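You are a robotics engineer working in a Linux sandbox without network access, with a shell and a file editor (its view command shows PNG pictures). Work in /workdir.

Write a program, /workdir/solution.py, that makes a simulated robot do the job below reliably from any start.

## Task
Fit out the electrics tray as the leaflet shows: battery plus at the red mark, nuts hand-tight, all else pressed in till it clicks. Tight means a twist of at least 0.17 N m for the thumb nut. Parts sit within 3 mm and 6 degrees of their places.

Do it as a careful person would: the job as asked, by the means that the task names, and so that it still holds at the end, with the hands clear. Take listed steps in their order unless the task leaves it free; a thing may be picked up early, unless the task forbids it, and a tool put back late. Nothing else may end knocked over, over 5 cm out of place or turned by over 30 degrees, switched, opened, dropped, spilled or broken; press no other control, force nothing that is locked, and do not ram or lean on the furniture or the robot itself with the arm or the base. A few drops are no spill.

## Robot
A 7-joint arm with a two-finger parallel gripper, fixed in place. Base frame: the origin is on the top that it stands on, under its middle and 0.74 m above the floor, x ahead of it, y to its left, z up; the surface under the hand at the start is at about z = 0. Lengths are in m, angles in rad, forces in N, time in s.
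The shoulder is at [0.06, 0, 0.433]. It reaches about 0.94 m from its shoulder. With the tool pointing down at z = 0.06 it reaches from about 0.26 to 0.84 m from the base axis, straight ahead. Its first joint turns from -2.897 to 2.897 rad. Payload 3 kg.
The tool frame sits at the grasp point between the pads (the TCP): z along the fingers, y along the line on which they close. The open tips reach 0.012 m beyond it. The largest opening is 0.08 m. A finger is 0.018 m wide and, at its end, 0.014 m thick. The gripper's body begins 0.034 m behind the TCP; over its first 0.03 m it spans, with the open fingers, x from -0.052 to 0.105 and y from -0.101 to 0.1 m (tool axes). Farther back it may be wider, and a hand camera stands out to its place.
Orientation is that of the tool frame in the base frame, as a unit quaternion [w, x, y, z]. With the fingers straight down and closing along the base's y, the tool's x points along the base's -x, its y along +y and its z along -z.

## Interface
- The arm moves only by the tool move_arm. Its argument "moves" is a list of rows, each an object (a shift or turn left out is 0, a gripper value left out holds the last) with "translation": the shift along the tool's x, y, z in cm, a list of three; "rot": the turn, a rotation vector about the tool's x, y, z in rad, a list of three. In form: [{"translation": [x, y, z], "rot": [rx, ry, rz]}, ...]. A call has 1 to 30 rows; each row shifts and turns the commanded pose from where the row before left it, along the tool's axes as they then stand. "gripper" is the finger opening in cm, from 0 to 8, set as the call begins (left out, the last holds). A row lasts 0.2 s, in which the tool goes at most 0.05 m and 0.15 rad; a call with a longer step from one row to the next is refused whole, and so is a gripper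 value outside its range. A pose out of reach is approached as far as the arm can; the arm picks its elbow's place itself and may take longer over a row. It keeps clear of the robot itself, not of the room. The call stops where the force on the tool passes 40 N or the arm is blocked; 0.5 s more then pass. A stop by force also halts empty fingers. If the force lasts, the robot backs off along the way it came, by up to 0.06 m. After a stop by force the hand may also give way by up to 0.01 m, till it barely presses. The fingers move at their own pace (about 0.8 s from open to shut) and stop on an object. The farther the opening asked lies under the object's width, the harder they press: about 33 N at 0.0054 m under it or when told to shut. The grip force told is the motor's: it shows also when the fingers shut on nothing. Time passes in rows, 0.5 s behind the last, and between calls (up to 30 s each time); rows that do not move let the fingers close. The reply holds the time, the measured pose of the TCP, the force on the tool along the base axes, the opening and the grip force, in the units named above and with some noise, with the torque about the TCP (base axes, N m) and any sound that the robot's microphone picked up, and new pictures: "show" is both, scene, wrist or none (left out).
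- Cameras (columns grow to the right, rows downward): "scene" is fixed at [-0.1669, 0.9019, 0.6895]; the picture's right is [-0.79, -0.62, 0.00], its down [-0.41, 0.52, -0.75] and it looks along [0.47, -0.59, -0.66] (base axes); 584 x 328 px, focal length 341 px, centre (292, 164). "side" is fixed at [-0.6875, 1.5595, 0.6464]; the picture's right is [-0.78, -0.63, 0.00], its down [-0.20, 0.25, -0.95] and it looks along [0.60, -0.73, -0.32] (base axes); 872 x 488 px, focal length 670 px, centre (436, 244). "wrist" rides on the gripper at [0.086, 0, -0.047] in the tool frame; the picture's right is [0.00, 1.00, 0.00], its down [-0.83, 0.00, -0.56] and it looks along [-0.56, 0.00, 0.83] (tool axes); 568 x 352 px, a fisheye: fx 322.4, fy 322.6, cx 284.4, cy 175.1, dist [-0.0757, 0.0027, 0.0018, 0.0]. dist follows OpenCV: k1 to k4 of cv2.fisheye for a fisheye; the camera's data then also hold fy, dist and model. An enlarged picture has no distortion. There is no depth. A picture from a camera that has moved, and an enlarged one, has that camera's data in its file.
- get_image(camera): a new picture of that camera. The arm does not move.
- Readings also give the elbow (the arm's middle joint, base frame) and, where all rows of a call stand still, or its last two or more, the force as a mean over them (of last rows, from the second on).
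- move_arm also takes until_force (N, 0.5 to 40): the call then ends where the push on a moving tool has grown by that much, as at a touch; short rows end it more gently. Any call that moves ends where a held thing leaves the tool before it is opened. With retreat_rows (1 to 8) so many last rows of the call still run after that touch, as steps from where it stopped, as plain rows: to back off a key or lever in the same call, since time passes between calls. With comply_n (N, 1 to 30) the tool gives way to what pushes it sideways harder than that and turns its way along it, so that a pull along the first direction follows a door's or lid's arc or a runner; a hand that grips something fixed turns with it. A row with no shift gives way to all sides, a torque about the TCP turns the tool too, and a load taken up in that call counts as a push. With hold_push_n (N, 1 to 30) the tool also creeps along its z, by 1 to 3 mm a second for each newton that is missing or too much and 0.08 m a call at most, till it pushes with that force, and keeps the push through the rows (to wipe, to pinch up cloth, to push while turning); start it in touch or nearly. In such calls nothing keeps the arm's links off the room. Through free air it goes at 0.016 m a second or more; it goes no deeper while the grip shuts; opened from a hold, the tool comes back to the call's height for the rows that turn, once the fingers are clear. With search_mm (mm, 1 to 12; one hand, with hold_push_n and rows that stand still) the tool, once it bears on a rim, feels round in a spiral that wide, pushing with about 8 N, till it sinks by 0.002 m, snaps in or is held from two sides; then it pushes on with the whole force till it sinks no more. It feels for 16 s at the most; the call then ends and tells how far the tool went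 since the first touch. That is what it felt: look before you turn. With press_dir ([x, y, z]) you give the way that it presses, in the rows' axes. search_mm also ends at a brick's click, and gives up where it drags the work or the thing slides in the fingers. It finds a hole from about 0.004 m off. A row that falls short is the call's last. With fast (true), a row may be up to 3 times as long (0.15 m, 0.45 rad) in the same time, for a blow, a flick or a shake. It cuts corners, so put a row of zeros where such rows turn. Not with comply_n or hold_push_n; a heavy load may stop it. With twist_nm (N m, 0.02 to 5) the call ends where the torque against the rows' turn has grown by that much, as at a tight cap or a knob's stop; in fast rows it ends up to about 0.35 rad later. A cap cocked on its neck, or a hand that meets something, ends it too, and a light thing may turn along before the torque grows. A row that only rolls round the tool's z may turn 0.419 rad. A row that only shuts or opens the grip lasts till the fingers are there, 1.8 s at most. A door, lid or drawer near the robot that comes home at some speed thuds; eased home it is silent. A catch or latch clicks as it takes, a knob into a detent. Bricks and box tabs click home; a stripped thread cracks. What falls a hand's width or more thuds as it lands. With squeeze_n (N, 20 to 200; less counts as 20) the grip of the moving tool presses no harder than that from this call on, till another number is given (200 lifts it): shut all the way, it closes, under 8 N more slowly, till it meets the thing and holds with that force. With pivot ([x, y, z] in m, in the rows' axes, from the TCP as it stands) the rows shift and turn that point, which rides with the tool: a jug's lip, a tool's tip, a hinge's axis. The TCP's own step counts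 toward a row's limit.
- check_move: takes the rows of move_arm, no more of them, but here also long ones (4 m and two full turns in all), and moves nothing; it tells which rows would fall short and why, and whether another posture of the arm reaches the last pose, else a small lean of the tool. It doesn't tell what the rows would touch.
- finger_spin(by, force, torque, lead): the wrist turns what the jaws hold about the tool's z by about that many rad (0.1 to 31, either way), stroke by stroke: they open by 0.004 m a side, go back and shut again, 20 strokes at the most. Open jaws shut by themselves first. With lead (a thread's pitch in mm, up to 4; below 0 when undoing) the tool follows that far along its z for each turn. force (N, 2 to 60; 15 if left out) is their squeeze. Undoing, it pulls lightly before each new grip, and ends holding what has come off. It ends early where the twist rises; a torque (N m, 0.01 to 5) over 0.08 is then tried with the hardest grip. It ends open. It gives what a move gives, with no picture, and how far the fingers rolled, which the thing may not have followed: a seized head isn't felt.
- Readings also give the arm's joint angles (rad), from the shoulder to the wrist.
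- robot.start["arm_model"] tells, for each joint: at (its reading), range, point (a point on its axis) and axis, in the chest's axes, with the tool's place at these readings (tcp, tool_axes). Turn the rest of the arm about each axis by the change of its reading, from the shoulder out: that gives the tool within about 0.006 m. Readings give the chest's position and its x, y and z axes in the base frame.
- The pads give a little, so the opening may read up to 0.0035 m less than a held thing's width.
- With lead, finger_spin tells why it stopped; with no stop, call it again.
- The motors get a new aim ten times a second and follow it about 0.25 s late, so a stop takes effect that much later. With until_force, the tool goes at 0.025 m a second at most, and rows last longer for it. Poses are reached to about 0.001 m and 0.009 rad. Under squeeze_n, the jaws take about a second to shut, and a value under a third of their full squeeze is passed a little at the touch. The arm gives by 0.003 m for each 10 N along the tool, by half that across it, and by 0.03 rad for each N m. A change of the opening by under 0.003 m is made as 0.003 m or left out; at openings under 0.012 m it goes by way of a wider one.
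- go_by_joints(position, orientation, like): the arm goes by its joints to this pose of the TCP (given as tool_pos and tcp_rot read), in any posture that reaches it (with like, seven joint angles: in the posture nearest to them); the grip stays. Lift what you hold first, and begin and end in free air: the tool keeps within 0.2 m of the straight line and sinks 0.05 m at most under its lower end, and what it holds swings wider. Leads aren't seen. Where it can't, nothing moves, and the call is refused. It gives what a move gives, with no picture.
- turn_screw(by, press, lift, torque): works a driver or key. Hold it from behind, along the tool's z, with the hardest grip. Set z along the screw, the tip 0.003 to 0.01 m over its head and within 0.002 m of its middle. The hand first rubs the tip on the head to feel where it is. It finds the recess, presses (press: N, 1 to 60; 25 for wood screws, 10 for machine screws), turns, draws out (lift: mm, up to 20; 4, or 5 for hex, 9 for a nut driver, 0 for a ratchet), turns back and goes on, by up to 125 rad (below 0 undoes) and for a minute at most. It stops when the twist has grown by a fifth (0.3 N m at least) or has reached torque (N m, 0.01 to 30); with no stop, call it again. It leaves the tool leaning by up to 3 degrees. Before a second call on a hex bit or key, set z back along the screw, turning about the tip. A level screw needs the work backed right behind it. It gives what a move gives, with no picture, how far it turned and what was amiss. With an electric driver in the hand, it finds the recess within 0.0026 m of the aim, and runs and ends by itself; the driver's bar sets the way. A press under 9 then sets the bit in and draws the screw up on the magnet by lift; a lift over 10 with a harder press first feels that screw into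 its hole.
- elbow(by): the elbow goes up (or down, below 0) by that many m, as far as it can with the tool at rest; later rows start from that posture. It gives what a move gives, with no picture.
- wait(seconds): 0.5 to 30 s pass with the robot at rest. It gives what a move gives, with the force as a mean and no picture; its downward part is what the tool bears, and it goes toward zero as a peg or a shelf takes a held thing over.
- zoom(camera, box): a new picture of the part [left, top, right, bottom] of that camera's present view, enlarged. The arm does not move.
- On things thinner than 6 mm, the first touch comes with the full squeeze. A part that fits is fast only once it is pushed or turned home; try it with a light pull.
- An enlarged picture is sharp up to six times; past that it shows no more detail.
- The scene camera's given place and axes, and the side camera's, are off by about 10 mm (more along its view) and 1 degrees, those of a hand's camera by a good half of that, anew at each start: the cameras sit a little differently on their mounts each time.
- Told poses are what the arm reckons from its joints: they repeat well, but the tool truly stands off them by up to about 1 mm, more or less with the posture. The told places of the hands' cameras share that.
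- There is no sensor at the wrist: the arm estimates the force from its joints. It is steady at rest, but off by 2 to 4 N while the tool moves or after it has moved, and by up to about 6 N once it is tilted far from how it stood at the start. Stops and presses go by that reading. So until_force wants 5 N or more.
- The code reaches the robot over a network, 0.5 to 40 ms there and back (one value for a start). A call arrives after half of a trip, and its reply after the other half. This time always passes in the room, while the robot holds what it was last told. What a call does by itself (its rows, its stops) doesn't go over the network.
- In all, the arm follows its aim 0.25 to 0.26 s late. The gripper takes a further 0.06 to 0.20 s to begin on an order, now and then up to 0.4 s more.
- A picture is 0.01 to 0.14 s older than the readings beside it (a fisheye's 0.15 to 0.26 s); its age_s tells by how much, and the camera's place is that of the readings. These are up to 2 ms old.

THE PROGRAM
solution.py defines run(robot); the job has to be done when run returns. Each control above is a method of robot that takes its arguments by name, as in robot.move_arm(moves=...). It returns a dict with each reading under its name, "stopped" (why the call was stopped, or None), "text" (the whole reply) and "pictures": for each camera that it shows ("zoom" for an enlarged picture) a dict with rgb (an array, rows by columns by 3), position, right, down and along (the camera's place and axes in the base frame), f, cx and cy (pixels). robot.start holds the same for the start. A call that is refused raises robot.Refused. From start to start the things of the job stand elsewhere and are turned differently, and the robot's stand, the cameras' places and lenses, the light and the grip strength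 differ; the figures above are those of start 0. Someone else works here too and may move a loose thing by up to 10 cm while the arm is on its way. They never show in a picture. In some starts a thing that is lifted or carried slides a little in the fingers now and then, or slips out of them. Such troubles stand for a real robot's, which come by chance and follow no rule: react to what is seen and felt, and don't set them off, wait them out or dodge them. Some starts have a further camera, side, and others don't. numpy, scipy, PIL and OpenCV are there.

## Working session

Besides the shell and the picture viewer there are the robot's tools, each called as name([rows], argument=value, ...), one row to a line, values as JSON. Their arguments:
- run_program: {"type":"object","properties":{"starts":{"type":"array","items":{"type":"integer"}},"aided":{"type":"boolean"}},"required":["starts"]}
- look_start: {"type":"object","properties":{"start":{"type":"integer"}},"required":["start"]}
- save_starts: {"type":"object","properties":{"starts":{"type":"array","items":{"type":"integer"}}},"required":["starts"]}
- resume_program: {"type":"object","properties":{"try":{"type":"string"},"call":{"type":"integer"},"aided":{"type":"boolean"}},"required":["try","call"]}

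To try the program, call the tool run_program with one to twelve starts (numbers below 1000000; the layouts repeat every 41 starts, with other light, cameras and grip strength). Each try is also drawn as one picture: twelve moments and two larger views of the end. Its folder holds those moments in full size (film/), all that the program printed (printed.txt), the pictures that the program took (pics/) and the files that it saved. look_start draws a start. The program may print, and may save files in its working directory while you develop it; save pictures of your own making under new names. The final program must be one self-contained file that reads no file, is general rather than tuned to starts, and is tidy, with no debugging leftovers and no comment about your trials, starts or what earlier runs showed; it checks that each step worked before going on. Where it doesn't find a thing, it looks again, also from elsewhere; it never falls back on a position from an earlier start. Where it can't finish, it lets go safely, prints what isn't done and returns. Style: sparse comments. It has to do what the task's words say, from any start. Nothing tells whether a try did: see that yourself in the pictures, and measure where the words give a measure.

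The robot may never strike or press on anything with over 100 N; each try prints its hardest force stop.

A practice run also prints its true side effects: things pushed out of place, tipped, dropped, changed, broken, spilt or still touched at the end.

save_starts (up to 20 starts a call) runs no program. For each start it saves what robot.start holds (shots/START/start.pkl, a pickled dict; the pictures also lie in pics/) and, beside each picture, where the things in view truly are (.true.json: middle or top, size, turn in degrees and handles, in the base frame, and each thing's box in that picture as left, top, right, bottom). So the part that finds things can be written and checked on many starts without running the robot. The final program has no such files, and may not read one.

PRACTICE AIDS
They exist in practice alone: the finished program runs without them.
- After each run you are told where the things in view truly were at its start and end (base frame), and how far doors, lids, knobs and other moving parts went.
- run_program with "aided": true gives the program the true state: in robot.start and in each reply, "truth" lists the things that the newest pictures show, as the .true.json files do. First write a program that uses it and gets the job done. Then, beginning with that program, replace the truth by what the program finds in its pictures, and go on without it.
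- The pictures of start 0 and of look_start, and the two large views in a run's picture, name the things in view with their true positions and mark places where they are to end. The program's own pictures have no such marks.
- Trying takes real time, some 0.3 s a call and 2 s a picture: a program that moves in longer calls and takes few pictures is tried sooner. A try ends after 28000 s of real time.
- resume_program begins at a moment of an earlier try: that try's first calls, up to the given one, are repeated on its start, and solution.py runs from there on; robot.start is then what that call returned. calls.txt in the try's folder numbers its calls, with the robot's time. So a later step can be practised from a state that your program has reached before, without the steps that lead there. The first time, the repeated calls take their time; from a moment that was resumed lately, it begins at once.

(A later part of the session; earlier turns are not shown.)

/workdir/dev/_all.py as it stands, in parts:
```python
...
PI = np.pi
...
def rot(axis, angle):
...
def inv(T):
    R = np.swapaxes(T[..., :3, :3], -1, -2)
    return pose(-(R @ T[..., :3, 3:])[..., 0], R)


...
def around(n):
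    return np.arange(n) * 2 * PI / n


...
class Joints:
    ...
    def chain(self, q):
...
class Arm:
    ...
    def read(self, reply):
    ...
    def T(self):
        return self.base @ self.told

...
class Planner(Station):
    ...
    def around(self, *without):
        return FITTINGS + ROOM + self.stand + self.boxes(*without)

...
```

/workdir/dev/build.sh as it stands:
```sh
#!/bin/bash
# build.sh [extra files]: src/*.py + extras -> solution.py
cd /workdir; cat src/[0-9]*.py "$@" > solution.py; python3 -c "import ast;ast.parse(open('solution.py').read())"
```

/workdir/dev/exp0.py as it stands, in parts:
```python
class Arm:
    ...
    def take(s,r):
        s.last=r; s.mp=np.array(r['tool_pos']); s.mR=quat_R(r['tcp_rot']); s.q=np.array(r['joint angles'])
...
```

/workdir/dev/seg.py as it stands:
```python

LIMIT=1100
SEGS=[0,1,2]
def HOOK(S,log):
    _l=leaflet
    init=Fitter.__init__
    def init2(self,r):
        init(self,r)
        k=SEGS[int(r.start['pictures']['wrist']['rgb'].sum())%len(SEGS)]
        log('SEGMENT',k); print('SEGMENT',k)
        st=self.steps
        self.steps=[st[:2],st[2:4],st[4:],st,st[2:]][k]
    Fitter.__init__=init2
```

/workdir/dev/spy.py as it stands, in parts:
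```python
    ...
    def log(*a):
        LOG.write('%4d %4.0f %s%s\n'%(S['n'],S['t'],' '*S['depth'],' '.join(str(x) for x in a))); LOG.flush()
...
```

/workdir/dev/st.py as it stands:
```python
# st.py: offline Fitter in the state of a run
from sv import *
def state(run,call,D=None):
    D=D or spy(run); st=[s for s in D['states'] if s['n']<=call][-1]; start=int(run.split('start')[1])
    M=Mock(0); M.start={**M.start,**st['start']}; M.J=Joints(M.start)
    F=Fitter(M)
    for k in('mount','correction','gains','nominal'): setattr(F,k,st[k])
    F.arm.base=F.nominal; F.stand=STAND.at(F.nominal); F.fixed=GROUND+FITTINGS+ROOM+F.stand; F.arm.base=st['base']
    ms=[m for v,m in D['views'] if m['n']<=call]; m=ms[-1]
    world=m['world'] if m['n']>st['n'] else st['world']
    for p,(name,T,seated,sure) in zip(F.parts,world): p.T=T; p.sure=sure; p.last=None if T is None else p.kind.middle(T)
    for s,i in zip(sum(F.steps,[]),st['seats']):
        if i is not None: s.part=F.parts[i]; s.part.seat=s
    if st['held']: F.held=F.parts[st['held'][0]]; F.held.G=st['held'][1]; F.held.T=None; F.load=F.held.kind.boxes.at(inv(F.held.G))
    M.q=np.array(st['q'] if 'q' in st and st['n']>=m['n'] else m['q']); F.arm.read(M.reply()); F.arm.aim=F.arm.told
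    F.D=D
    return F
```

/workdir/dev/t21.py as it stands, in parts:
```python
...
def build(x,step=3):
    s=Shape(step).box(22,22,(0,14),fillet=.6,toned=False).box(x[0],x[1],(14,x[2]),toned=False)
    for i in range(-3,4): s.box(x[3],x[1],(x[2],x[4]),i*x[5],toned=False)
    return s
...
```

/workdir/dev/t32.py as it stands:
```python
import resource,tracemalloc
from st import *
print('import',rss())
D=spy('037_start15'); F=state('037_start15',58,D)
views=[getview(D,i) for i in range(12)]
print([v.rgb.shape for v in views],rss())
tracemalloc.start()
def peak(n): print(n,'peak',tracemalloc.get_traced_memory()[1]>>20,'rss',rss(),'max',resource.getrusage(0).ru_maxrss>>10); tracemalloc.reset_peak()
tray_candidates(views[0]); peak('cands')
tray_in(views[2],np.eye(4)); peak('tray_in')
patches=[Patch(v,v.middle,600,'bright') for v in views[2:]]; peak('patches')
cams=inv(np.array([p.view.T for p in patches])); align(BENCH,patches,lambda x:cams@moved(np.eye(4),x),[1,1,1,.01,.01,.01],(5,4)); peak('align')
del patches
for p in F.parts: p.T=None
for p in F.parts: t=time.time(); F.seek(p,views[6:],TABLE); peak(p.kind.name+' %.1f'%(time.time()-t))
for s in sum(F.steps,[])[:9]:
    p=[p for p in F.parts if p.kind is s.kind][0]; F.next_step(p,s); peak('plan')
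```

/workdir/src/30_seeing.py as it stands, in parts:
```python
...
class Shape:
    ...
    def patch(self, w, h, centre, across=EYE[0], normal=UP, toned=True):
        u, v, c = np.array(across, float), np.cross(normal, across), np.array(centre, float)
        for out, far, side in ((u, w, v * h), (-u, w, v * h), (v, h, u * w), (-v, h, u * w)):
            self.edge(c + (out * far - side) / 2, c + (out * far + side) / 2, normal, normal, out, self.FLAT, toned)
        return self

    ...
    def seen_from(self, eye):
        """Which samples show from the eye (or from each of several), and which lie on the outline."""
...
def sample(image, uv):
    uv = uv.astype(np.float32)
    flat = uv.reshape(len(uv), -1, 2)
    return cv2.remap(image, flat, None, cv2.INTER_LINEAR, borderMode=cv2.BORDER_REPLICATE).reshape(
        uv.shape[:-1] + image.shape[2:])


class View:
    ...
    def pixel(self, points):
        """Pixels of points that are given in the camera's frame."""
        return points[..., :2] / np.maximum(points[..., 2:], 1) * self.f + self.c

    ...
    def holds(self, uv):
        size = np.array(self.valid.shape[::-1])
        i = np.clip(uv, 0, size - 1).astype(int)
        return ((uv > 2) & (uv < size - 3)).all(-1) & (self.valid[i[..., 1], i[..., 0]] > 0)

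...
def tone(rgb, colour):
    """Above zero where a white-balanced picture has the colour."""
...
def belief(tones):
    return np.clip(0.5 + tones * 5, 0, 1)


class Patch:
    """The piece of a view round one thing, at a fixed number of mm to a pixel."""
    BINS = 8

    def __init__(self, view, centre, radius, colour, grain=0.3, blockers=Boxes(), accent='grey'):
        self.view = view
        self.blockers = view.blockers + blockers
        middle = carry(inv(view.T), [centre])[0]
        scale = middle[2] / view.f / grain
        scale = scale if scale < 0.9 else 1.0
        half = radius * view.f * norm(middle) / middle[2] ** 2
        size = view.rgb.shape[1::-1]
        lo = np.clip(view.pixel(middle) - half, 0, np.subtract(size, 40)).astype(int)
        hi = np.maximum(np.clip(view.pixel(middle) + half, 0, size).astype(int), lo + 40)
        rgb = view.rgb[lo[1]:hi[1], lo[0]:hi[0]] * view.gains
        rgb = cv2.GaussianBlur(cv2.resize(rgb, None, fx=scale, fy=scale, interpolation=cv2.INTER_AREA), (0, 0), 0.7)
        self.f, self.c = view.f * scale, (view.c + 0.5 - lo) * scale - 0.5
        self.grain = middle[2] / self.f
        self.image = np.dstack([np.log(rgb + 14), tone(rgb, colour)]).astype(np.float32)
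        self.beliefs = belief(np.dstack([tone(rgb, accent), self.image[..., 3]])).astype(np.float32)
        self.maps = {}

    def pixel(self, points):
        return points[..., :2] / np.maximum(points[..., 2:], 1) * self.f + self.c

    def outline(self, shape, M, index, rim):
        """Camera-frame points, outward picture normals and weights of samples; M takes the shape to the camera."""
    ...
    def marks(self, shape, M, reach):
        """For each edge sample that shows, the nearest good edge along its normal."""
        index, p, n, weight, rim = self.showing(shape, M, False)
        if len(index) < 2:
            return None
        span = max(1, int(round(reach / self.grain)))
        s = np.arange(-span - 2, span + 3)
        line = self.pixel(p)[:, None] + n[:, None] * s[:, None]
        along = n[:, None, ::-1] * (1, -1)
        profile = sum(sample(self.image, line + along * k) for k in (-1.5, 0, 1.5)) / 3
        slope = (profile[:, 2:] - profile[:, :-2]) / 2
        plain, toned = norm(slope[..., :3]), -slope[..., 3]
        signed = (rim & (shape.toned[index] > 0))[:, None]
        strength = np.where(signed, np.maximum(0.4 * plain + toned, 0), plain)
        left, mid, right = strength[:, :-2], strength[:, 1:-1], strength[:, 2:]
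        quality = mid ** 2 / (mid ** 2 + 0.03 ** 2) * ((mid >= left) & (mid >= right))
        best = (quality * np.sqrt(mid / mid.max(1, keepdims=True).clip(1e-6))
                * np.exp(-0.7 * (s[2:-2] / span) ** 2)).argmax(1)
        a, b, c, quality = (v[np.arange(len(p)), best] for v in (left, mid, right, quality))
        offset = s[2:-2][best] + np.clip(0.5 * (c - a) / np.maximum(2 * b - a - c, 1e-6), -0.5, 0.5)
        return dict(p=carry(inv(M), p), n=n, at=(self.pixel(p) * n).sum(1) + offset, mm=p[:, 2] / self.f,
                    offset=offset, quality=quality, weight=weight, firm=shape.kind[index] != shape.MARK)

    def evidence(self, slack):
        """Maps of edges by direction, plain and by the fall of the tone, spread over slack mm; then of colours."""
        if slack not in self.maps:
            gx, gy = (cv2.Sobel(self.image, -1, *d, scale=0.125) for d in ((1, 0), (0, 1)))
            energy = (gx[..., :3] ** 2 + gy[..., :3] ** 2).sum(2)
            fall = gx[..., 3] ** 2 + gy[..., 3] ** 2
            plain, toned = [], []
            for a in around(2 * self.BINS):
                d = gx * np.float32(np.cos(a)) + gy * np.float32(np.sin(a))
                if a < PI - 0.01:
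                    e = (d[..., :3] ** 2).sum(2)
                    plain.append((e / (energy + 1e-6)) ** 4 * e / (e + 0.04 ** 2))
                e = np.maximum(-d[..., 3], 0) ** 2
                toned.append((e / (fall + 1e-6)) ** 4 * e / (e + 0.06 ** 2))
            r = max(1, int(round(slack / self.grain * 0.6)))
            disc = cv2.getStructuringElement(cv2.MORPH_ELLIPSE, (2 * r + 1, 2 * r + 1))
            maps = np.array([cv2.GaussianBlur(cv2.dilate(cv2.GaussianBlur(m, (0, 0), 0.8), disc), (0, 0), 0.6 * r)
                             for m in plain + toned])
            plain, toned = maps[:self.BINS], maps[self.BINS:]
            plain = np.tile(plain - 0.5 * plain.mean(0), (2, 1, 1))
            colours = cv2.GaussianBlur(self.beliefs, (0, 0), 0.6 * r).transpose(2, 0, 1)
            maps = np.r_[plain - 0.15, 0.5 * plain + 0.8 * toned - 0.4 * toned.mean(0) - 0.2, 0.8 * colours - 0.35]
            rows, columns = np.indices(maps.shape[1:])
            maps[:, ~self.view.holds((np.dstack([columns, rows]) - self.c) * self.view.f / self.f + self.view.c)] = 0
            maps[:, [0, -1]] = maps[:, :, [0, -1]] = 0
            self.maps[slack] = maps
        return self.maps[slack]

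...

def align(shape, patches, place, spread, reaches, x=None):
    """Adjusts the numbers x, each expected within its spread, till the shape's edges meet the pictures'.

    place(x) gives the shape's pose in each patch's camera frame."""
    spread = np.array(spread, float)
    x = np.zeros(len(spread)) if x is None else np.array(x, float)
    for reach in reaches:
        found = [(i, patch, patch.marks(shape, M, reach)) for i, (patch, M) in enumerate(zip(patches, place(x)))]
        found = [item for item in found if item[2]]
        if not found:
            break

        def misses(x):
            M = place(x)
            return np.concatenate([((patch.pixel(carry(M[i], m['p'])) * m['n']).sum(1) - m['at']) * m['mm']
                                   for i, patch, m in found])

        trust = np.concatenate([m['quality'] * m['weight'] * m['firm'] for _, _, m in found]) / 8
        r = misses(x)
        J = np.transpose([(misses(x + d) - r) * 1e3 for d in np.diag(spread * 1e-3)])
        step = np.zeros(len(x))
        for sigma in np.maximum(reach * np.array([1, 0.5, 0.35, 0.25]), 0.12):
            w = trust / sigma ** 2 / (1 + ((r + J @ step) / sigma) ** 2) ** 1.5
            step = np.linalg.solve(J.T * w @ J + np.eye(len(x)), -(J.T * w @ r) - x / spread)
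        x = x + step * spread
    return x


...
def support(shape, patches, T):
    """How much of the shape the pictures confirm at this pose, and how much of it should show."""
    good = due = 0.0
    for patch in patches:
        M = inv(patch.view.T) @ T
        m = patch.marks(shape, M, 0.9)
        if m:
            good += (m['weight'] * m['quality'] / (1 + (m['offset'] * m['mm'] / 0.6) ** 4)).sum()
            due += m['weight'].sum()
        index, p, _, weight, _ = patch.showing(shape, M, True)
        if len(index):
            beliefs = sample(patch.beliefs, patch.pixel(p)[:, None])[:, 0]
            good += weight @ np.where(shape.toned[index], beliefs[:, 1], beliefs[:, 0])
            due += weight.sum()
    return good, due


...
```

```bash
cd /workdir; python3 - <<'E'
p='src/30_seeing.py'; s=open(p).read()
s=s.replace('''    BINS = 8

''','''    BINS, FINE = 8, 2048

''')
s=s.replace('''        self.image = np.dstack([np.log(rgb + 14), tone(rgb, colour)]).astype(np.float32)
        self.beliefs = belief(np.dstack([tone(rgb, accent), self.image[..., 3]])).astype(np.float32)
''','''        tones = tone(rgb, colour)
        self.image = np.dstack([(v * self.FINE).astype(np.int16) for v in (np.log(rgb + 14), tones)])
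        self.beliefs = np.dstack([(belief(v) * 255).astype(np.uint8) for v in (tone(rgb, accent), tones)])
''')
s=s.replace("profile = sum(sample(self.image, line + along * k) for k in (-1.5, 0, 1.5)) / 3","profile = np.mean([sample(self.image, line + along * k) for k in (-1.5, 0, 1.5)], 0) / self.FINE")
s=s.replace("beliefs = sample(patch.beliefs, patch.pixel(p)[:, None])[:, 0]","beliefs = sample(patch.beliefs, patch.pixel(p)[:, None])[:, 0] / 255")
a=s.index("    def evidence(self"); b=s.index("def align(")
s=s[:a]+'''    def edges(self, r):
        """Maps of edges by direction, spread over r pixels: plain ones, and ones where the tone falls."""
        gx, gy = (cv2.Sobel(self.image, cv2.CV_32F, *d, scale=0.125 / self.FINE) for d in ((1, 0), (0, 1)))
        disc = cv2.getStructuringElement(cv2.MORPH_ELLIPSE, (2 * r + 1, 2 * r + 1))

        def layer(e, energy, faint):
            m = (e / (energy + 1e-6)) ** 4 * e / (e + faint ** 2)
            m = cv2.GaussianBlur(cv2.dilate(cv2.GaussianBlur(m, (0, 0), 0.8), disc), (0, 0), 0.6 * r)
            return (m * 250 + 0.5).astype(np.uint8)

        ways = rot(2, around(2 * self.BINS))[:, :2, 0].astype(np.float32)
        xx, xy, yy = ((a[..., :3] * b[..., :3]).sum(2) for a, b in ((gx, gx), (gx, gy), (gy, gy)))
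        plain = [layer(c * c * xx + 2 * c * s * xy + s * s * yy, xx + yy, 0.04) for c, s in ways[:self.BINS]]
        gx, gy = gx[..., 3].copy(), gy[..., 3].copy()
        return plain, [layer(np.maximum(-c * gx - s * gy, 0) ** 2, gx ** 2 + gy ** 2, 0.06) for c, s in ways]

    def evidence(self, slack):
        """Maps, in hundredths, for plain edges, for the outline and for colours; slack is the leeway in mm."""
        if slack not in self.maps:
            r = max(1, int(round(slack / self.grain * 0.6)))
            plain, toned = self.edges(r)
            dull, busy = (np.mean(maps, 0, np.float32) for maps in (plain, toned))
            layers = itertools.chain(
                (0.4 * (m - 0.5 * dull) - 15 for m in plain * 2),
                (0.2 * (m - 0.5 * dull) + 0.32 * (t - 0.5 * busy) - 20 for m, t in zip(plain * 2, toned)),
                (m * (80 / 255) - 35 for m in cv2.GaussianBlur(self.beliefs, (0, 0), 0.6 * r).transpose(2, 0, 1)))
            uv = np.indices(dull.shape, np.float32)[::-1].transpose(1, 2, 0)
            valid = self.view.holds((uv - self.c) * self.view.f / self.f + self.view.c)
            valid[[0, -1]] = valid[:, [0, -1]] = False
            self.maps = {slack: np.array([np.rint(m * valid).astype(np.int8) for m in layers])}
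        return self.maps[slack]

    def sweep(self, shape, poses, shifts, slack):
        """The evidence for every pose at every shift."""
        if len(poses) > 120:
            return np.concatenate([self.sweep(shape, half, shifts, slack) for half in np.array_split(poses, 2)])
        maps = self.evidence(slack)
        _, rows, columns = maps.shape
        M = inv(self.view.T) @ poses
        shown, rim = shape.seen_from(inv(M)[:, :3, 3])
        p, n, weight = self.outline(shape, M, slice(None), rim)
        toned = shape.toned > 0
        layer = np.round(np.arctan2(n[..., 1], n[..., 0]) * self.BINS / PI).astype(int) % (2 * self.BINS)
        layer = np.where(shape.kind == shape.FACE, 4 * self.BINS + toned, layer + 2 * self.BINS * (rim & toned))
        owner = np.nonzero(shown)[0]
        x, y, z = np.ascontiguousarray(p[shown].T, np.float32)
        layer, weight = (layer[shown] * rows * columns).astype(np.int32), weight[shown] / 100
        scores = np.zeros((len(poses), len(shifts)), np.float32)
        for j, (dx, dy, dz) in enumerate((shifts @ self.view.T[:3, :3]).astype(np.float32)):
            k = np.float32(self.f) / (z + dz)
            u = np.clip((x + dx) * k + np.float32(self.c[0] + 0.5), 0, columns - 1).astype(np.int32)
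            v = np.clip((y + dy) * k + np.float32(self.c[1] + 0.5), 0, rows - 1).astype(np.int32)
            scores[:, j] = np.bincount(owner, maps.take(layer + v * columns + u) * weight, len(poses))
        return scores


'''+s[b:]
open(p,'w').write(s)
E
cd dev; export OMP_NUM_THREADS=1 OPENBLAS_NUM_THREADS=1; sed -i "s/peak(p.kind.name+' %.1f'%(time.time()-t))/peak(p.kind.name+' %.1f %s'%(time.time()-t,p.T is not None and p.kind.middle(p.T).round(1)))/" t32.py; python3 t32.py
```

```text
import 86
[(568, 568, 3), (568, 568, 3), (568, 996, 3), (568, 568, 3), (568, 568, 3), (568, 568, 3), (868, 1105, 3), (890, 1106, 3), (931, 1105, 3), (868, 1108, 3), (856, 1108, 3), (1045, 1630, 3)] 136
cands peak 11 rss 142 max 147
tray_in peak 33 rss 148 max 178
patches peak 145 rss 230 max 301
align peak 85 rss 230 max 301
battery 15.8 [-265.1  109.9   51.5] peak 109 rss 210 max 301
fuse cover 10.5 [255.4 -72.1  20.2] peak 107 rss 209 max 301
ignition unit 0.8 [ 84.9 134.2  42.2] peak 28 rss 209 max 301
flasher 1.1 [320.2  50.   35.6] peak 26 rss 209 max 301
regulator 15.0 [268.8 116.2  34.8] peak 111 rss 185 max 301
relay 9.7 [258.1   8.1  33. ] peak 135 rss 185 max 317
relay 9.1 [189.5  50.   33.6] peak 135 rss 209 max 317
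bar 1.4 [-364.6   37.    16.1] peak 50 rss 209 max 317
thumb nut 0.9 [-293.1  -40.8   17. ] peak 83 rss 185 max 317
thumb nut 1.0 [-225.4  -14.8   16.9] peak 83 rss 185 max 317
red cap 0.6 [-356.2  -87.8   17.2] peak 53 rss 212 max 317
black cap 4.3 [-219.3  -83.9   16.9] peak 78 rss 227 max 317
30 A fuse 2.1 [363.8  15.    8.2] peak 113 rss 213 max 317
15 A fuse 2.1 [335.  -10.   21.8] peak 113 rss 213 max 317
10 A fuse 4.1 [ 116.1 -115.9    5.7] peak 113 rss 213 max 317
10 A fuse 2.1 [363.1 108.7  11. ] peak 113 rss 213 max 317
20 A fuse 3.2 [211.1 -10.   22.6] peak 113 rss 213 max 317
5 A fuse 1.1 [290.7 203.    2.8] peak 113 rss 213 max 317
plan peak 29 rss 213 max 317
plan peak 48 rss 213 max 317
plan peak 29 rss 213 max 317
plan peak 48 rss 213 max 317
plan peak 29 rss 213 max 317
plan peak 29 rss 213 max 317
plan peak 20 rss 213 max 317
plan peak 30 rss 213 max 317
plan peak 30 rss 213 max 317
```

```bash
cd /workdir; sed -i 's/^LIMIT=.*/LIMIT=1700/; s/^SEGS=.*/SEGS=[0]/' dev/seg.py; dev/build.sh dev/seg.py dev/spy.py
```

```text
(no output)
```

run_program(starts=[13,17,19,26,27,28,23,1,9,6], aided=true)

```text
start 13: the program ran to its end; ended at 670 s after 384 calls; force stops 0; side effects: none; picture: runs/038_start13/film.png
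truly, at the start (base frame, m): scooter battery middle [0.735, 0.177, 0.056], turned -135.0 degrees; hold-down bar middle [0.686, 0.226, 0.022], turned -135.0 degrees; five amp fuse middle [0.297, -0.125, 0.012], turned 172.0 degrees; ten amp fuse middle [0.336, -0.053, 0.018], turned -135.0 degrees; fifteen amp fuse middle [0.22, -0.196, 0.01], turned -135.0 degrees; ten amp fuse middle [0.248, -0.141, 0.018], turned 46.0 degrees; twenty amp fuse middle [0.248, -0.213, 0.012], turned -109.0 degrees; thirty amp fuse middle [0.384, -0.285, 0.003], turned 68.0 degrees; thumb nut middle [0.68, 0.325, 0.017], turned -55.0 degrees; thumb nut middle [0.576, 0.231, 0.017], turned 2.0 degrees; terminal cap middle [0.619, 0.334, 0.017], turned -78.0 degrees; terminal cap middle [0.782, 0.249, 0.017], turned -8.0 degrees; square relay middle [0.554, -0.031, 0.021], turned -62.0 degrees; square relay middle [0.325, -0.149, 0.028], turned -135.0 degrees; ignition unit middle [0.407, -0.159, 0.036], turned -135.0 degrees; finned regulator middle [0.279, -0.31, 0.021], turned -49.0 degrees
truly, at the end (base frame, m): scooter battery middle [0.735, 0.177, 0.056], turned -135.0 degrees; hold-down bar middle [0.686, 0.226, 0.022], turned -135.0 degrees; five amp fuse middle [0.297, -0.125, 0.012], turned 172.0 degrees; ten amp fuse middle [0.47, 0.135, 0.034], turned 45.0 degrees; fifteen amp fuse middle [0.485, 0.149, 0.034], turned 45.0 degrees; ten amp fuse middle [0.499, 0.163, 0.034], turned -135.0 degrees; twenty amp fuse middle [0.456, 0.121, 0.034], turned 46.0 degrees; thirty amp fuse middle [0.442, 0.107, 0.034], turned -135.0 degrees; thumb nut middle [0.68, 0.325, 0.017], turned -55.0 degrees; thumb nut middle [0.576, 0.231, 0.017], turned 2.0 degrees; terminal cap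 middle [0.619, 0.334, 0.017], turned -78.0 degrees; terminal cap middle [0.782, 0.249, 0.017], turned -8.0 degrees; square relay middle [0.554, -0.031, 0.021], turned -62.0 degrees; square relay middle [0.325, -0.149, 0.028], turned -135.0 degrees; ignition unit middle [0.407, -0.159, 0.036], turned -135.0 degrees; finned regulator middle [0.279, -0.31, 0.021], turned -49.0 degrees
SEGMENT 0
Setback: there is no clear way to a place
Setback: there is no clear way to a place
Setback: there is no clear way to a place
Setback: there is no clear way to a place
Setback: there is no clear way to a place
Setback: there is no clear way to a place
Setback: there is no clear way to a place
Setback: there is no clear way to a place
Setback: there is no clear way to a place
Setback: there is no clear way to a place
Setback: there is no clear way to a place
Setback: there is no clear way to a place
Setback: there is no clear way to a place
Setback: there is no clear way to a place
Setback: there is no clear way to a place
Setback: there is no clear way to a place
Setback: there is no clear way to a place
Setback: there is no clear way to a place
Setback: there is no clear way to a place
Setback: there is no clear way to a place
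Setback: there is no clear way to a place
Setback: there is no clear way to a place
Setback: there is no clear way to a place
Setback: there is no clear way to a place
Setback: there is no clear way to a place
Setback: there is no clear way to a place
Setback: there is no clear way to a place
Setback: there is no clear way to a place
Setback: there is no clear way to a place
Setback: there is no clear way to a place
Setback: there is no clear way to a place
Setback: there is no clear way to a place
Setback: there is no clear way to a place
Setback: there is no clear way to a place
Setback: there is no clear way to a place
Setback: there is no clear way to a place
Stopped: a step could not be finished
Not fitted: 5 A fuse, fuse cover
robot 670 s, real 1162 s, cpu 237 s, calls 382

start 17: the program ran to its end; ended at 980 s after 562 calls; force stops 0; side effects: none; picture: runs/038_start17/film.png
truly, at the start (base frame, m): scooter battery middle [0.645, -0.345, 0.056], turned 180.0 degrees; hold-down bar middle [0.645, -0.275, 0.022], turned 180.0 degrees; five amp fuse middle [0.098, -0.434, 0.003], turned 175.0 degrees; ten amp fuse middle [0.025, -0.238, 0.012], turned 174.0 degrees; fifteen amp fuse middle [0.01, -0.333, 0.003], turned -43.0 degrees; ten amp fuse middle [0.139, -0.347, 0.012], turned 158.0 degrees; twenty amp fuse middle [0.169, -0.225, 0.018], turned 180.0 degrees; thirty amp fuse middle [0.076, -0.225, 0.018], turned 180.0 degrees; thumb nut middle [0.733, -0.179, 0.017], turned 7.0 degrees; thumb nut middle [0.621, -0.187, 0.017], turned 88.0 degrees; terminal cap middle [0.794, -0.181, 0.008], turned 12.0 degrees; terminal cap middle [0.563, -0.143, 0.017], turned -94.0 degrees; square relay middle [0.191, -0.417, 0.012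], turned -107.0 degrees; square relay middle [0.125, -0.285, 0.028], turned 180.0 degrees; ignition unit middle [0.393, -0.433, 0.012], turned -131.0 degrees; finned regulator middle [0.08, -0.35, 0.028], turned 180.0 degrees
truly, at the end (base frame, m): scooter battery middle [0.645, -0.345, 0.056], turned 180.0 degrees; hold-down bar middle [0.645, -0.275, 0.022], turned 180.0 degrees; five amp fuse middle [0.488, -0.187, 0.034], turned 179.0 degrees; fifteen amp fuse middle [0.448, -0.187, 0.034], turned 179.0 degrees; ten amp fuse middle [0.419, -0.215, 0.034], turned -56.0 degrees; twenty amp fuse middle [0.408, -0.187, 0.034], turned 179.0 degrees; thirty amp fuse middle [0.388, -0.187, 0.034], turned -2.0 degrees; thumb nut middle [0.733, -0.179, 0.017], turned 7.0 degrees; thumb nut middle [0.621, -0.187, 0.017], turned 88.0 degrees; terminal cap middle [0.794, -0.181, 0.008], turned 12.0 degrees; terminal cap middle [0.563, -0.143, 0.017], turned -94.0 degrees; square relay middle [0.191, -0.417, 0.012], turned -107.0 degrees; square relay middle [0.125, -0.285, 0.028], turned 180.0 degrees; ignition unit middle [0.393, -0.433, 0.012], turned -131.0 degrees; finned regulator middle [0.08, -0.35, 0.028], turned 180.0 degrees; round flasher middle [-0.091, -0.275, 0.014], turned 175.0 degrees
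SEGMENT 0
Setback: the arm was stopped on its way
Setback: there is no way to take hold of the 10 A fuse
Setback: there is no way to take hold of the 10 A fuse
Setback: there is no way to take hold of the 10 A fuse
Setback: there is no way to take hold of the 10 A fuse
Setback: there is no way to take hold of the 10 A fuse
Setback: there is no way to take hold of the 10 A fuse
Setback: there is no way to take hold of the 10 A fuse
Setback: there is no way to take hold of the 10 A fuse
Setback: there is no way to take hold of the 10 A fuse
Setback: there is no way to take hold of the 10 A fuse
Setback: there is no way to take hold of the 10 A fuse
Setback: there is no way to take hold of the 10 A fuse
Setback: there is no way to take hold of the 10 A fuse
Setback: there is no way to take hold of the 10 A fuse
Setback: there is no way to take hold of the 10 A fuse
Setback: there is no way to take hold of the 10 A fuse
Setback: there is no way to take hold of the 10 A fuse
Setback: there is no way to take hold of the 10 A fuse
Setback: there is no way to take hold of the 10 A fuse
Setback: there is no way to take hold of the 10 A fuse
Setback: there is no way to take hold of the 10 A fuse
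Setback: there is no way to take hold of the 10 A fuse
Setback: there is no way to take hold of the 10 A fuse
Setback: there is no way to take hold of the 10 A fuse
Setback: there is no way to take hold of the 10 A fuse
Setback: there is no way to take hold of the 10 A fuse
Setback: there is no way to take hold of the 10 A fuse
Setback: there is no way to take hold of the 10 A fuse
Setback: there is no way to take hold of the 10 A fuse
Setback: there is no way to take hold of the 10 A fuse
Setback: there is no way to take hold of the 10 A fuse
Setback: there is no way to take hold of the 10 A fuse
Setback: there is no way to take hold of the 10 A fuse
robot 980 s, real 1711 s, cpu 360 s, calls 562

start 19: the program ran to its end; ended at 420 s after 255 calls; force stops 0; side effects: el fuse is still touched; picture: runs/038_start19/film.png
truly, at the start (base frame, m): scooter battery middle [0.665, 0.106, 0.056], turned -135.0 degrees; hold-down bar middle [0.615, 0.155, 0.022], turned -135.0 degrees; five amp fuse middle [0.22, 0.015, 0.003], turned 121.0 degrees; ten amp fuse middle [0.265, -0.124, 0.018], turned -135.0 degrees; fifteen amp fuse middle [0.156, -0.233, 0.018], turned -135.0 degrees; ten amp fuse middle [0.347, -0.338, 0.003], turned 104.0 degrees; twenty amp fuse middle [0.243, -0.146, 0.018], turned -135.0 degrees; thirty amp fuse middle [0.228, -0.241, 0.012], turned 54.0 degrees; thumb nut middle [0.608, 0.226, 0.017], turned -135.0 degrees; thumb nut middle [0.535, 0.129, 0.017], turned 149.0 degrees; terminal cap middle [0.614, 0.354, 0.008], turned -23.0 degrees; terminal cap middle [0.704, 0.184, 0.017], turned 15.0 degrees; square relay middle [0.3, -0.173, 0.028], turned -135.0 degrees; square relay middle [0.276, -0.381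, 0.012], turned -60.0 degrees; ignition unit middle [0.336, -0.23, 0.036], turned -135.0 degrees; finned regulator middle [0.269, -0.297, 0.028], turned -135.0 degrees
truly, at the end (base frame, m): scooter battery middle [0.665, 0.106, 0.056], turned -135.0 degrees; hold-down bar middle [0.615, 0.155, 0.022], turned -135.0 degrees; ten amp fuse middle [0.399, 0.064, 0.034], turned -134.0 degrees; fifteen amp fuse middle [0.414, 0.078, 0.034], turned 45.0 degrees; ten amp fuse middle [0.346, -0.339, 0.116], turned -40.0 degrees; twenty amp fuse middle [0.385, 0.05, 0.034], turned -135.0 degrees; thumb nut middle [0.608, 0.226, 0.017], turned -135.0 degrees; thumb nut middle [0.535, 0.129, 0.017], turned 149.0 degrees; terminal cap middle [0.614, 0.354, 0.008], turned -23.0 degrees; terminal cap middle [0.704, 0.184, 0.017], turned 15.0 degrees; square relay middle [0.3, -0.173, 0.028], turned -135.0 degrees; square relay middle [0.276, -0.381, 0.012], turned -60.0 degrees; ignition unit middle [0.336, -0.23, 0.036], turned -135.0 degrees; finned regulator middle [0.269, -0.297, 0.028], turned -135.0 degrees; round flasher middle [0.208, -0.265, 0.03], turned -135.0 degrees; fuse cover middle [0.168, -0.133, 0.021], turned -135.0 degrees
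t for the 10 A fuse
Setback: there is no free spot for the 10 A fuse
Setback: there is no free spot for the 10 A fuse
Setback: there is no free spot for the 10 A fuse
Setback: there is no free spot for the 10 A fuse
Setback: there is no free spot for the 10 A fuse
Setback: there is no free spot for the 10 A fuse
Setback: there is no free spot for the 10 A fuse
Setback: there is no free spot for the 10 A fuse
Setback: there is no free spot for the 10 A fuse
Setback: there is no free spot for the 10 A fuse
Setback: there is no free spot for the 10 A fuse
Setback: there is no free spot for the 10 A fuse
Setback: there is no free spot for the 10 A fuse
Setback: there is no free spot for the 10 A fuse
Setback: there is no free spot for the 10 A fuse
Setback: there is no free spot for the 10 A fuse
Setback: there is no free spot for the 10 A fuse
Setback: there is no free spot for the 10 A fuse
Setback: there is no free spot for the 10 A fuse
Setback: there is no free spot for the 10 A fuse
Setback: there is no free spot for the 10 A fuse
Setback: there is no free spot for the 10 A fuse
Setback: there is no free spot for the 10 A fuse
Setback: there is no free spot for the 10 A fuse
Setback: there is no free spot for the 10 A fuse
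Setback: there is no free spot for the 10 A fuse
Setback: there is no free spot for the 10 A fuse
Setback: there is no free spot for the 10 A fuse
Setback: there is no free spot for the 10 A fuse
Setback: there is no free spot for the 10 A fuse
Setback: there is no free spot for the 10 A fuse
Setback: there is no free spot for the 10 A fuse
Setback: there is no free spot for the 10 A fuse
Setback: there is no free spot for the 10 A fuse
Setback: there is no free spot for the 10 A fuse
Setback: there is no free spot for the 10 A fuse
Setback: there is no free spot for the 10 A fuse
Setback: there is no free spot for the 10 A fuse
Setback: there is no free spot for the 10 A fuse
Setback: there is no free spot for the 10 A fuse
Setback: there is no free spot for the 10 A fuse
Setback: there is no free spot for the 10 A fuse
Setback: there is no free spot for the 10 A fuse
Setback: there is no free spot for the 10 A fuse
Setback: there is no free spot for the 10 A fuse
Setback: there is no free spot for the 10 A fuse
Setback: there is no free spot for the 10 A fuse
Setback: there is no free spot for the 10 A fuse
Stopped: a step could not be finished
Not fitted: 10 A fuse, 5 A fuse, fuse cover
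robot 420 s, real 929 s, cpu 174 s, calls 255

start 26: the program ran to its end; ended at 646 s after 451 calls; force stops 0; side effects: none; picture: runs/038_start26/film.png
truly, at the start (base frame, m): scooter battery middle [0.765, 0.249, 0.056], turned -141.0 degrees; hold-down bar middle [0.701, 0.298, 0.02], turned -150.0 degrees; ten amp fuse middle [0.301, -0.018, 0.018], turned -135.0 degrees; fifteen amp fuse middle [0.358, -0.275, 0.003], turned -22.0 degrees; ten amp fuse middle [0.257, -0.062, 0.018], turned -135.0 degrees; twenty amp fuse middle [0.236, -0.107, 0.012], turned 128.0 degrees; thirty amp fuse middle [0.213, -0.105, 0.018], turned -135.0 degrees; thumb nut middle [0.666, 0.401, 0.012], turned -45.0 degrees; thumb nut middle [0.583, 0.272, 0.017], turned -135.0 degrees; terminal cap middle [0.704, 0.434, 0.008], turned -157.0 degrees; terminal cap middle [0.552, 0.327, 0.017], turned 149.0 degrees; square relay middle [0.511, -0.077, 0.012], turned -49.0 degrees; square relay middle [0.29, -0.113, 0.028], turned -135.0 degrees; ignition unit middle [0.574, -0.026, 0.012], turned -47.0 degrees; finned regulator middle [0.276, -0.226, 0.028], turned -9.0 degrees; round flasher middle [0.244, -0.159, 0.03], turned -135.0 degrees
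truly, at the end (base frame, m): scooter battery middle [0.765, 0.249, 0.056], turned -141.0 degrees; hold-down bar middle [0.702, 0.298, 0.02], turned -150.0 degrees; five amp fuse middle [0.477, 0.213, 0.036], turned 45.0 degrees; ten amp fuse middle [0.435, 0.17, 0.034], turned 45.0 degrees; fifteen amp fuse middle [0.449, 0.185, 0.034], turned 45.0 degrees; ten amp fuse middle [0.463, 0.199, 0.034], turned 46.0 degrees; twenty amp fuse middle [0.421, 0.156, 0.034], turned 45.0 degrees; thirty amp fuse middle [0.407, 0.142, 0.034], turned 45.0 degrees; thumb nut middle [0.666, 0.401, 0.012], turned -45.0 degrees; thumb nut middle [0.584, 0.272, 0.017], turned -135.0 degrees; terminal cap middle [0.704, 0.434, 0.008], turned -157.0 degrees; terminal cap middle [0.552, 0.327, 0.017], turned 149.0 degrees; square relay middle [0.511, -0.077, 0.012], turned -49.0 degrees; square relay middle [0.29, -0.113, 0.028], turned -135.0 degrees; ignition unit middle [0.574, -0.026, 0.012], turned -47.0 degrees; finned regulator middle [0.277, -0.226, 0.028], turned -9.0 degrees
SEGMENT 0
The tray is fitted out.
robot 646 s, real 1096 s, cpu 84 s, calls 450

start 27: the program ran to its end; ended at 743 s after 559 calls; force stops 0; side effects: none; picture: runs/038_start27/film.png
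truly, at the start (base frame, m): scooter battery middle [0.67, -0.357, 0.056], turned 116.0 degrees; hold-down bar middle [0.559, -0.262, 0.015], turned 94.0 degrees; five amp fuse middle [0.107, -0.275, 0.018], turned -180.0 degrees; ten amp fuse middle [0.2, -0.275, 0.018], turned -180.0 degrees; fifteen amp fuse middle [0.085, -0.32, 0.012], turned 25.0 degrees; ten amp fuse middle [0.138, -0.275, 0.018], turned -180.0 degrees; twenty amp fuse middle [0.041, -0.42, 0.012], turned 57.0 degrees; thirty amp fuse middle [0.076, -0.275, 0.018], turned -180.0 degrees; thumb nut middle [0.691, -0.234, 0.017], turned 1.0 degrees; thumb nut middle [0.607, -0.257, 0.017], turned 17.0 degrees; terminal cap middle [0.736, -0.143, 0.008], turned -48.0 degrees; terminal cap middle [0.749, -0.381, 0.008], turned 117.0 degrees; square relay middle [0.372, -0.475, 0.012], turned 79.0 degrees; square relay middle [0.125, -0.335, 0.028], turned -180.0 degrees; ignition unit middle [0.3, -0.472, 0.012], turned 90.0 degrees; finned regulator middle [0.119, -0.407, 0.028], turned 151.0 degrees
truly, at the end (base frame, m): scooter battery middle [0.67, -0.357, 0.056], turned 116.0 degrees; hold-down bar middle [0.559, -0.262, 0.015], turned 94.0 degrees; five amp fuse middle [0.488, -0.237, 0.034], turned 180.0 degrees; ten amp fuse middle [0.428, -0.237, 0.034], turned 0.0 degrees; fifteen amp fuse middle [0.448, -0.237, 0.034], turned 0.0 degrees; ten amp fuse middle [0.468, -0.237, 0.035], turned 1.0 degrees; twenty amp fuse middle [0.408, -0.237, 0.034], turned -1.0 degrees; thirty amp fuse middle [0.388, -0.237, 0.034], turned 0.0 degrees; thumb nut middle [0.691, -0.234, 0.017], turned 1.0 degrees; thumb nut middle [0.607, -0.257, 0.017], turned 17.0 degrees; terminal cap middle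 [0.736, -0.143, 0.008], turned -48.0 degrees; terminal cap middle [0.749, -0.381, 0.008], turned 117.0 degrees; square relay middle [0.372, -0.475, 0.012], turned 79.0 degrees; square relay middle [0.125, -0.335, 0.028], turned 180.0 degrees; ignition unit middle [0.3, -0.472, 0.012], turned 90.0 degrees; finned regulator middle [0.119, -0.407, 0.028], turned 151.0 degrees
SEGMENT 0
Setback: the arm was stopped on its way
Setback: the fingers met something beside the 15 A fuse
Setback: the 5 A fuse slipped from the fingers
Setback: the fingers met something beside the fuse cover
The tray is fitted out.
robot 743 s, real 1348 s, cpu 122 s, calls 558

start 28: the program ran to its end; ended at 1011 s after 678 calls; force stops 0; side effects: none; picture: runs/038_start28/film.png
truly, at the start (base frame, m): scooter battery middle [0.395, 0.545, 0.056], turned -90.0 degrees; hold-down bar middle [0.339, 0.635, 0.015], turned 4.0 degrees; five amp fuse middle [0.308, -0.019, 0.012], turned -90.0 degrees; ten amp fuse middle [0.275, 0.1, 0.018], turned -90.0 degrees; fifteen amp fuse middle [0.275, -0.055, 0.018], turned -90.0 degrees; ten amp fuse middle [0.311, -0.074, 0.012], turned -46.0 degrees; twenty amp fuse middle [0.234, 0.114, 0.012], turned -102.0 degrees; thirty amp fuse middle [0.478, 0.017, 0.003], turned 177.0 degrees; thumb nut middle [0.228, 0.596, 0.017], turned -24.0 degrees; thumb nut middle [0.297, 0.491, 0.017], turned 47.0 degrees; terminal cap middle [0.142, 0.584, 0.008], turned 143.0 degrees; terminal cap middle [0.454, 0.532, 0.008], turned 162.0 degrees; square relay middle [0.415, 0.252, 0.021], turned 79.0 degrees; square relay middle [0.335, 0.025, 0.028], turned -90.0 degrees; ignition unit middle [0.4, 0.075, 0.036], turned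 -90.0 degrees; finned regulator middle [0.382, -0.124, 0.021], turned -5.0 degrees
truly, at the end (base frame, m): scooter battery middle [0.395, 0.545, 0.056], turned -90.0 degrees; hold-down bar middle [0.339, 0.635, 0.015], turned 4.0 degrees; five amp fuse middle [0.237, 0.388, 0.034], turned -91.0 degrees; ten amp fuse middle [0.237, 0.328, 0.034], turned 90.0 degrees; fifteen amp fuse middle [0.237, 0.348, 0.034], turned 90.0 degrees; ten amp fuse middle [0.237, 0.368, 0.034], turned 90.0 degrees; twenty amp fuse middle [0.237, 0.308, 0.034], turned 88.0 degrees; thirty amp fuse middle [0.237, 0.288, 0.034], turned -92.0 degrees; thumb nut middle [0.228, 0.596, 0.017], turned -24.0 degrees; thumb nut middle [0.297, 0.491, 0.017], turned 47.0 degrees; terminal cap middle [0.142, 0.584, 0.008], turned 143.0 degrees; terminal cap middle [0.454, 0.532, 0.008], turned 162.0 degrees; square relay middle [0.415, 0.252, 0.021], turned 79.0 degrees; square relay middle [0.335, 0.025, 0.028], turned -90.0 degrees; ignition unit middle [0.4, 0.075, 0.036], turned -90.0 degrees; finned regulator middle [0.382, -0.124, 0.021], turned -5.0 degrees
SEGMENT 0
Setback: the fingers missed the 20 A fuse
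Setback: the fingers met something beside the 10 A fuse
Setback: the fingers met something beside the 10 A fuse
Setback: the fingers met something beside the 10 A fuse
Setback: the fingers met something beside the 10 A fuse
Setback: the fingers met something beside the 10 A fuse
Setback: the arm was stopped on its way
Setback: the arm found no way: it found no way there; nothing moved
Setback: the arm found no way: it found no way there; nothing moved
Setback: the fingers met something beside the fuse cover
Setback: the arm found no way: it found no way there; nothing moved
Setback: the fingers met something beside the fuse cover
Setback: the fingers met something beside the fuse cover
Setback: the arm found no way: it found no way there; nothing moved
Setback: the fingers met something beside the fuse cover
robot 1011 s, real 1713 s, cpu 209 s, calls 661

start 23: the program ran to its end; ended at 852 s after 611 calls; force stops 0; side effects: none; picture: runs/038_start23/film.png
truly, at the start (base frame, m): scooter battery middle [0.395, 0.645, 0.056], turned -90.0 degrees; hold-down bar middle [0.325, 0.645, 0.022], turned -90.0 degrees; five amp fuse middle [0.275, 0.107, 0.018], turned -90.0 degrees; ten amp fuse middle [0.277, 0.022, 0.012], turned -78.0 degrees; fifteen amp fuse middle [0.372, 0.018, 0.012], turned -88.0 degrees; ten amp fuse middle [0.459, 0.071, 0.003], turned -166.0 degrees; twenty amp fuse middle [0.303, 0.206, 0.012], turned 149.0 degrees; thirty amp fuse middle [0.324, 0.027, 0.012], turned -36.0 degrees; thumb nut middle [0.27, 0.69, 0.017], turned -90.0 degrees; thumb nut middle [0.288, 0.608, 0.017], turned 158.0 degrees; terminal cap middle [0.144, 0.704, 0.008], turned -51.0 degrees; terminal cap middle [0.161, 0.6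, 0.008], turned 89.0 degrees; square relay middle [0.467, 0.218, 0.012], turned 18.0 degrees; square relay middle [0.373, 0.14, 0.021], turned -8.0 degrees; ignition unit middle [0.477, 0.342, 0.012], turned -1.0 degrees; finned regulator middle [0.4, 0.08, 0.028], turned -90.0 degrees
truly, at the end (base frame, m): scooter battery middle [0.395, 0.645, 0.056], turned -90.0 degrees; hold-down bar middle [0.325, 0.645, 0.022], turned -90.0 degrees; five amp fuse middle [0.237, 0.488, 0.034], turned -90.0 degrees; ten amp fuse middle [0.237, 0.428, 0.034], turned 90.0 degrees; fifteen amp fuse middle [0.237, 0.448, 0.034], turned -89.0 degrees; ten amp fuse middle [0.237, 0.468, 0.034], turned 90.0 degrees; twenty amp fuse middle [0.237, 0.408, 0.034], turned 89.0 degrees; thirty amp fuse middle [0.237, 0.388, 0.034], turned 90.0 degrees; thumb nut middle [0.27, 0.69, 0.017], turned -90.0 degrees; thumb nut middle [0.288, 0.608, 0.017], turned 158.0 degrees; terminal cap middle [0.144, 0.704, 0.008], turned -51.0 degrees; terminal cap middle [0.161, 0.6, 0.008], turned 89.0 degrees; square relay middle [0.467, 0.218, 0.012], turned 18.0 degrees; square relay middle [0.373, 0.14, 0.021], turned -8.0 degrees; ignition unit middle [0.477, 0.342, 0.012], turned -1.0 degrees; finned regulator middle [0.4, 0.08, 0.028], turned -90.0 degrees
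SEGMENT 0
Setback: the arm was stopped on its way
Setback: the fuse cover slipped from the fingers
The tray is fitted out.
robot 852 s, real 1488 s, cpu 136 s, calls 610

start 1: the program ran to its end; ended at 962 s after 696 calls; force stops 4, the hardest at 45 N; side effects: none; picture: runs/038_start1/film.png
truly, at the start (base frame, m): scooter battery middle [0.345, 0.645, 0.056], turned -90.0 degrees; hold-down bar middle [0.247, 0.642, 0.015], turned 93.0 degrees; five amp fuse middle [0.243, 0.184, 0.012], turned 170.0 degrees; ten amp fuse middle [0.241, 0.0, 0.003], turned -112.0 degrees; fifteen amp fuse middle [0.361, 0.126, 0.012], turned -49.0 degrees; ten amp fuse middle [0.257, 0.158, 0.012], turned 118.0 degrees; twenty amp fuse middle [0.225, 0.169, 0.018], turned -90.0 degrees; thirty amp fuse middle [0.252, 0.052, 0.012], turned -179.0 degrees; thumb nut middle [0.202, 0.707, 0.017], turned -172.0 degrees; thumb nut middle [0.171, 0.563, 0.017], turned -34.0 degrees; terminal cap middle [0.18, 0.652, 0.017], turned -79.0 degrees; terminal cap middle [0.35, 0.732, 0.017], turned -86.0 degrees; square relay middle [0.361, 0.259, 0.021], turned 26.0 degrees; square relay middle [0.285, 0.125, 0.028], turned -90.0 degrees; ignition unit middle [0.35, 0.175, 0.036], turned -90.0 degrees; finned regulator middle [0.362, -0.015, 0.021], turned 0.0 degrees
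truly, at the end (base frame, m): scooter battery middle [0.345, 0.645, 0.056], turned -90.0 degrees; hold-down bar middle [0.247, 0.642, 0.015], turned 93.0 degrees; ten amp fuse middle [0.187, 0.428, 0.034], turned 91.0 degrees; fifteen amp fuse middle [0.187, 0.448, 0.034], turned 91.0 degrees; ten amp fuse middle [0.187, 0.468, 0.034], turned -89.0 degrees; twenty amp fuse middle [0.187, 0.408, 0.034], turned -90.0 degrees; thirty amp fuse middle [0.187, 0.388, 0.034], turned -90.0 degrees; thumb nut middle [0.202, 0.707, 0.017], turned -172.0 degrees; thumb nut middle [0.171, 0.563, 0.017], turned -34.0 degrees; terminal cap middle [0.18, 0.652, 0.017], turned -79.0 degrees; terminal cap middle [0.35, 0.732, 0.017], turned -86.0 degrees; square relay middle [0.361, 0.259, 0.021], turned 26.0 degrees; square relay middle [0.283, 0.125, 0.026], turned -90.0 degrees; ignition unit middle [0.35, 0.175, 0.036], turned -89.0 degrees; finned regulator middle [0.362, -0.015, 0.021], turned 0.0 degrees; round flasher middle [0.094, 0.48, 0.021], turned -73.0 degrees
SEGMENT 0
Setback: the arm found no way: it found no way there; nothing moved
Setback: the arm found no way: it found no way there; nothing moved
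Setback: the arm found no way: it found no way there; nothing moved
Setback: the arm found no way: it found no way there; nothing moved
Setback: the arm found no way: it found no way there; nothing moved
Setback: the fingers met something beside the 10 A fuse
Setback: the fingers met something beside the 10 A fuse
Setback: the fingers missed the 10 A fuse
Setback: the fingers missed the 10 A fuse
Setback: the arm was stopped on its way
Setback: the arm was stopped on its way
Setback: the arm was stopped on its way
Setback: the arm was stopped on its way
Setback: the 10 A fuse slipped from the fingers
Setback: there is no way to take hold of the 10 A fuse
Setback: the fingers missed the 10 A fuse
robot 962 s, real 1732 s, cpu 171 s, calls 667

start 9: the program ran to its end; ended at 1003 s after 678 calls; force stops 0; side effects: none; picture: runs/038_start9/film.png
truly, at the start (base frame, m): scooter battery middle [0.345, 0.645, 0.056], turned -90.0 degrees; hold-down bar middle [0.275, 0.645, 0.022], turned -90.0 degrees; five amp fuse middle [0.269, 0.022, 0.012], turned -73.0 degrees; ten amp fuse middle [0.356, 0.04, 0.012], turned -67.0 degrees; fifteen amp fuse middle [0.406, 0.082, 0.003], turned -99.0 degrees; ten amp fuse middle [0.249, 0.114, 0.012], turned 18.0 degrees; twenty amp fuse middle [0.319, 0.035, 0.012], turned -153.0 degrees; thirty amp fuse middle [0.365, 0.122, 0.012], turned 120.0 degrees; thumb nut middle [0.22, 0.69, 0.017], turned -90.0 degrees; thumb nut middle [0.233, 0.621, 0.017], turned 158.0 degrees; terminal cap middle [0.144, 0.779, 0.008], turned -8.0 degrees; terminal cap middle [0.353, 0.731, 0.017], turned -160.0 degrees; square relay middle [0.285, 0.19, 0.028], turned -90.0 degrees; square relay middle [0.415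, 0.126, 0.012], turned -15.0 degrees; ignition unit middle [0.35, 0.175, 0.036], turned -90.0 degrees; finned regulator middle [0.35, 0.08, 0.028], turned -90.0 degrees
truly, at the end (base frame, m): scooter battery middle [0.345, 0.645, 0.056], turned -90.0 degrees; hold-down bar middle [0.275, 0.645, 0.022], turned -90.0 degrees; ten amp fuse middle [0.187, 0.428, 0.034], turned 91.0 degrees; thumb nut middle [0.22, 0.69, 0.017], turned -90.0 degrees; thumb nut middle [0.233, 0.621, 0.017], turned 158.0 degrees; terminal cap middle [0.144, 0.779, 0.008], turned -8.0 degrees; terminal cap middle [0.353, 0.731, 0.017], turned -160.0 degrees; square relay middle [0.285, 0.19, 0.028], turned -90.0 degrees; square relay middle [-0.025, 0.498, 0.019], turned 0.0 degrees; ignition unit middle [0.35, 0.175, 0.036], turned -90.0 degrees; finned regulator middle [0.417, -0.06, 0.019], turned -90.0 degrees; round flasher middle [0.096, 0.48, 0.021], turned -30.0 degrees; fuse cover middle [0.163, 0.166, 0.021], turned -90.0 degrees; electrics tray middle [0.235, 0.38, 0.07], turned -90.0 degrees; electrics board middle [0.26, 0.38, 0.012], turned -90.0 degrees
SEGMENT 0
robot 1003 s, real 1707 s, cpu 199 s, calls 678

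start 6: the program ran to its end; ended at 1129 s after 691 calls; force stops 0; side effects: none; picture: runs/038_start6/film.png
truly, at the start (base frame, m): scooter battery middle [0.395, 0.445, 0.056], turned -90.0 degrees; hold-down bar middle [0.325, 0.445, 0.022], turned -90.0 degrees; five amp fuse middle [0.409, -0.081, 0.012], turned 75.0 degrees; ten amp fuse middle [0.431, -0.2, 0.003], turned -110.0 degrees; fifteen amp fuse middle [0.386, -0.177, 0.012], turned -81.0 degrees; ten amp fuse middle [0.279, -0.078, 0.019], turned 40.0 degrees; twenty amp fuse middle [0.275, -0.031, 0.018], turned -90.0 degrees; thirty amp fuse middle [0.282, -0.174, 0.012], turned -52.0 degrees; thumb nut middle [0.27, 0.527, 0.017], turned 165.0 degrees; thumb nut middle [0.228, 0.365, 0.017], turned -80.0 degrees; terminal cap middle [0.143, 0.603, 0.008], turned -94.0 degrees; terminal cap middle [0.283, 0.357, 0.017], turned 166.0 degrees; square relay middle [0.411, 0.229, 0.021], turned -106.0 degrees; square relay middle [0.335, -0.075, 0.028], turned -90.0 degrees; ignition unit middle [0.479, -0.033, 0.012], turned 166.0 degrees; finned regulator middle [0.4, -0.12, 0.028], turned -90.0 degrees
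truly, at the end (base frame, m): scooter battery middle [0.395, 0.445, 0.056], turned -90.0 degrees; hold-down bar middle [0.325, 0.445, 0.022], turned -90.0 degrees; ten amp fuse middle [0.431, -0.2, 0.003], turned -110.0 degrees; fifteen amp fuse middle [0.386, -0.177, 0.012], turned -81.0 degrees; ten amp fuse middle [0.279, -0.077, 0.018], turned 44.0 degrees; twenty amp fuse middle [0.237, 0.277, 0.034], turned 90.0 degrees; thirty amp fuse middle [0.237, 0.188, 0.034], turned 90.0 degrees; thumb nut middle [0.27, 0.527, 0.017], turned 165.0 degrees; thumb nut middle [0.228, 0.365, 0.017], turned -80.0 degrees; terminal cap middle [0.143, 0.603, 0.008], turned -94.0 degrees; terminal cap middle [0.283, 0.357, 0.017], turned 166.0 degrees; square relay middle [0.411, 0.229, 0.021], turned -106.0 degrees; square relay middle [0.335, -0.075, 0.028], turned -90.0 degrees; ignition unit middle [0.479, -0.033, 0.012], turned 166.0 degrees; finned regulator middle [0.4, -0.12, 0.028], turned -90.0 degrees; round flasher middle [0.335, -0.14, 0.03], turned -90.0 degrees
SEGMENT 0
Setback: the fingers met something beside the 30 A fuse
Setback: there is no way to take hold of the 30 A fuse
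Setback: the fingers missed the 30 A fuse
robot 1129 s, real 1705 s, cpu 282 s, calls 690
```

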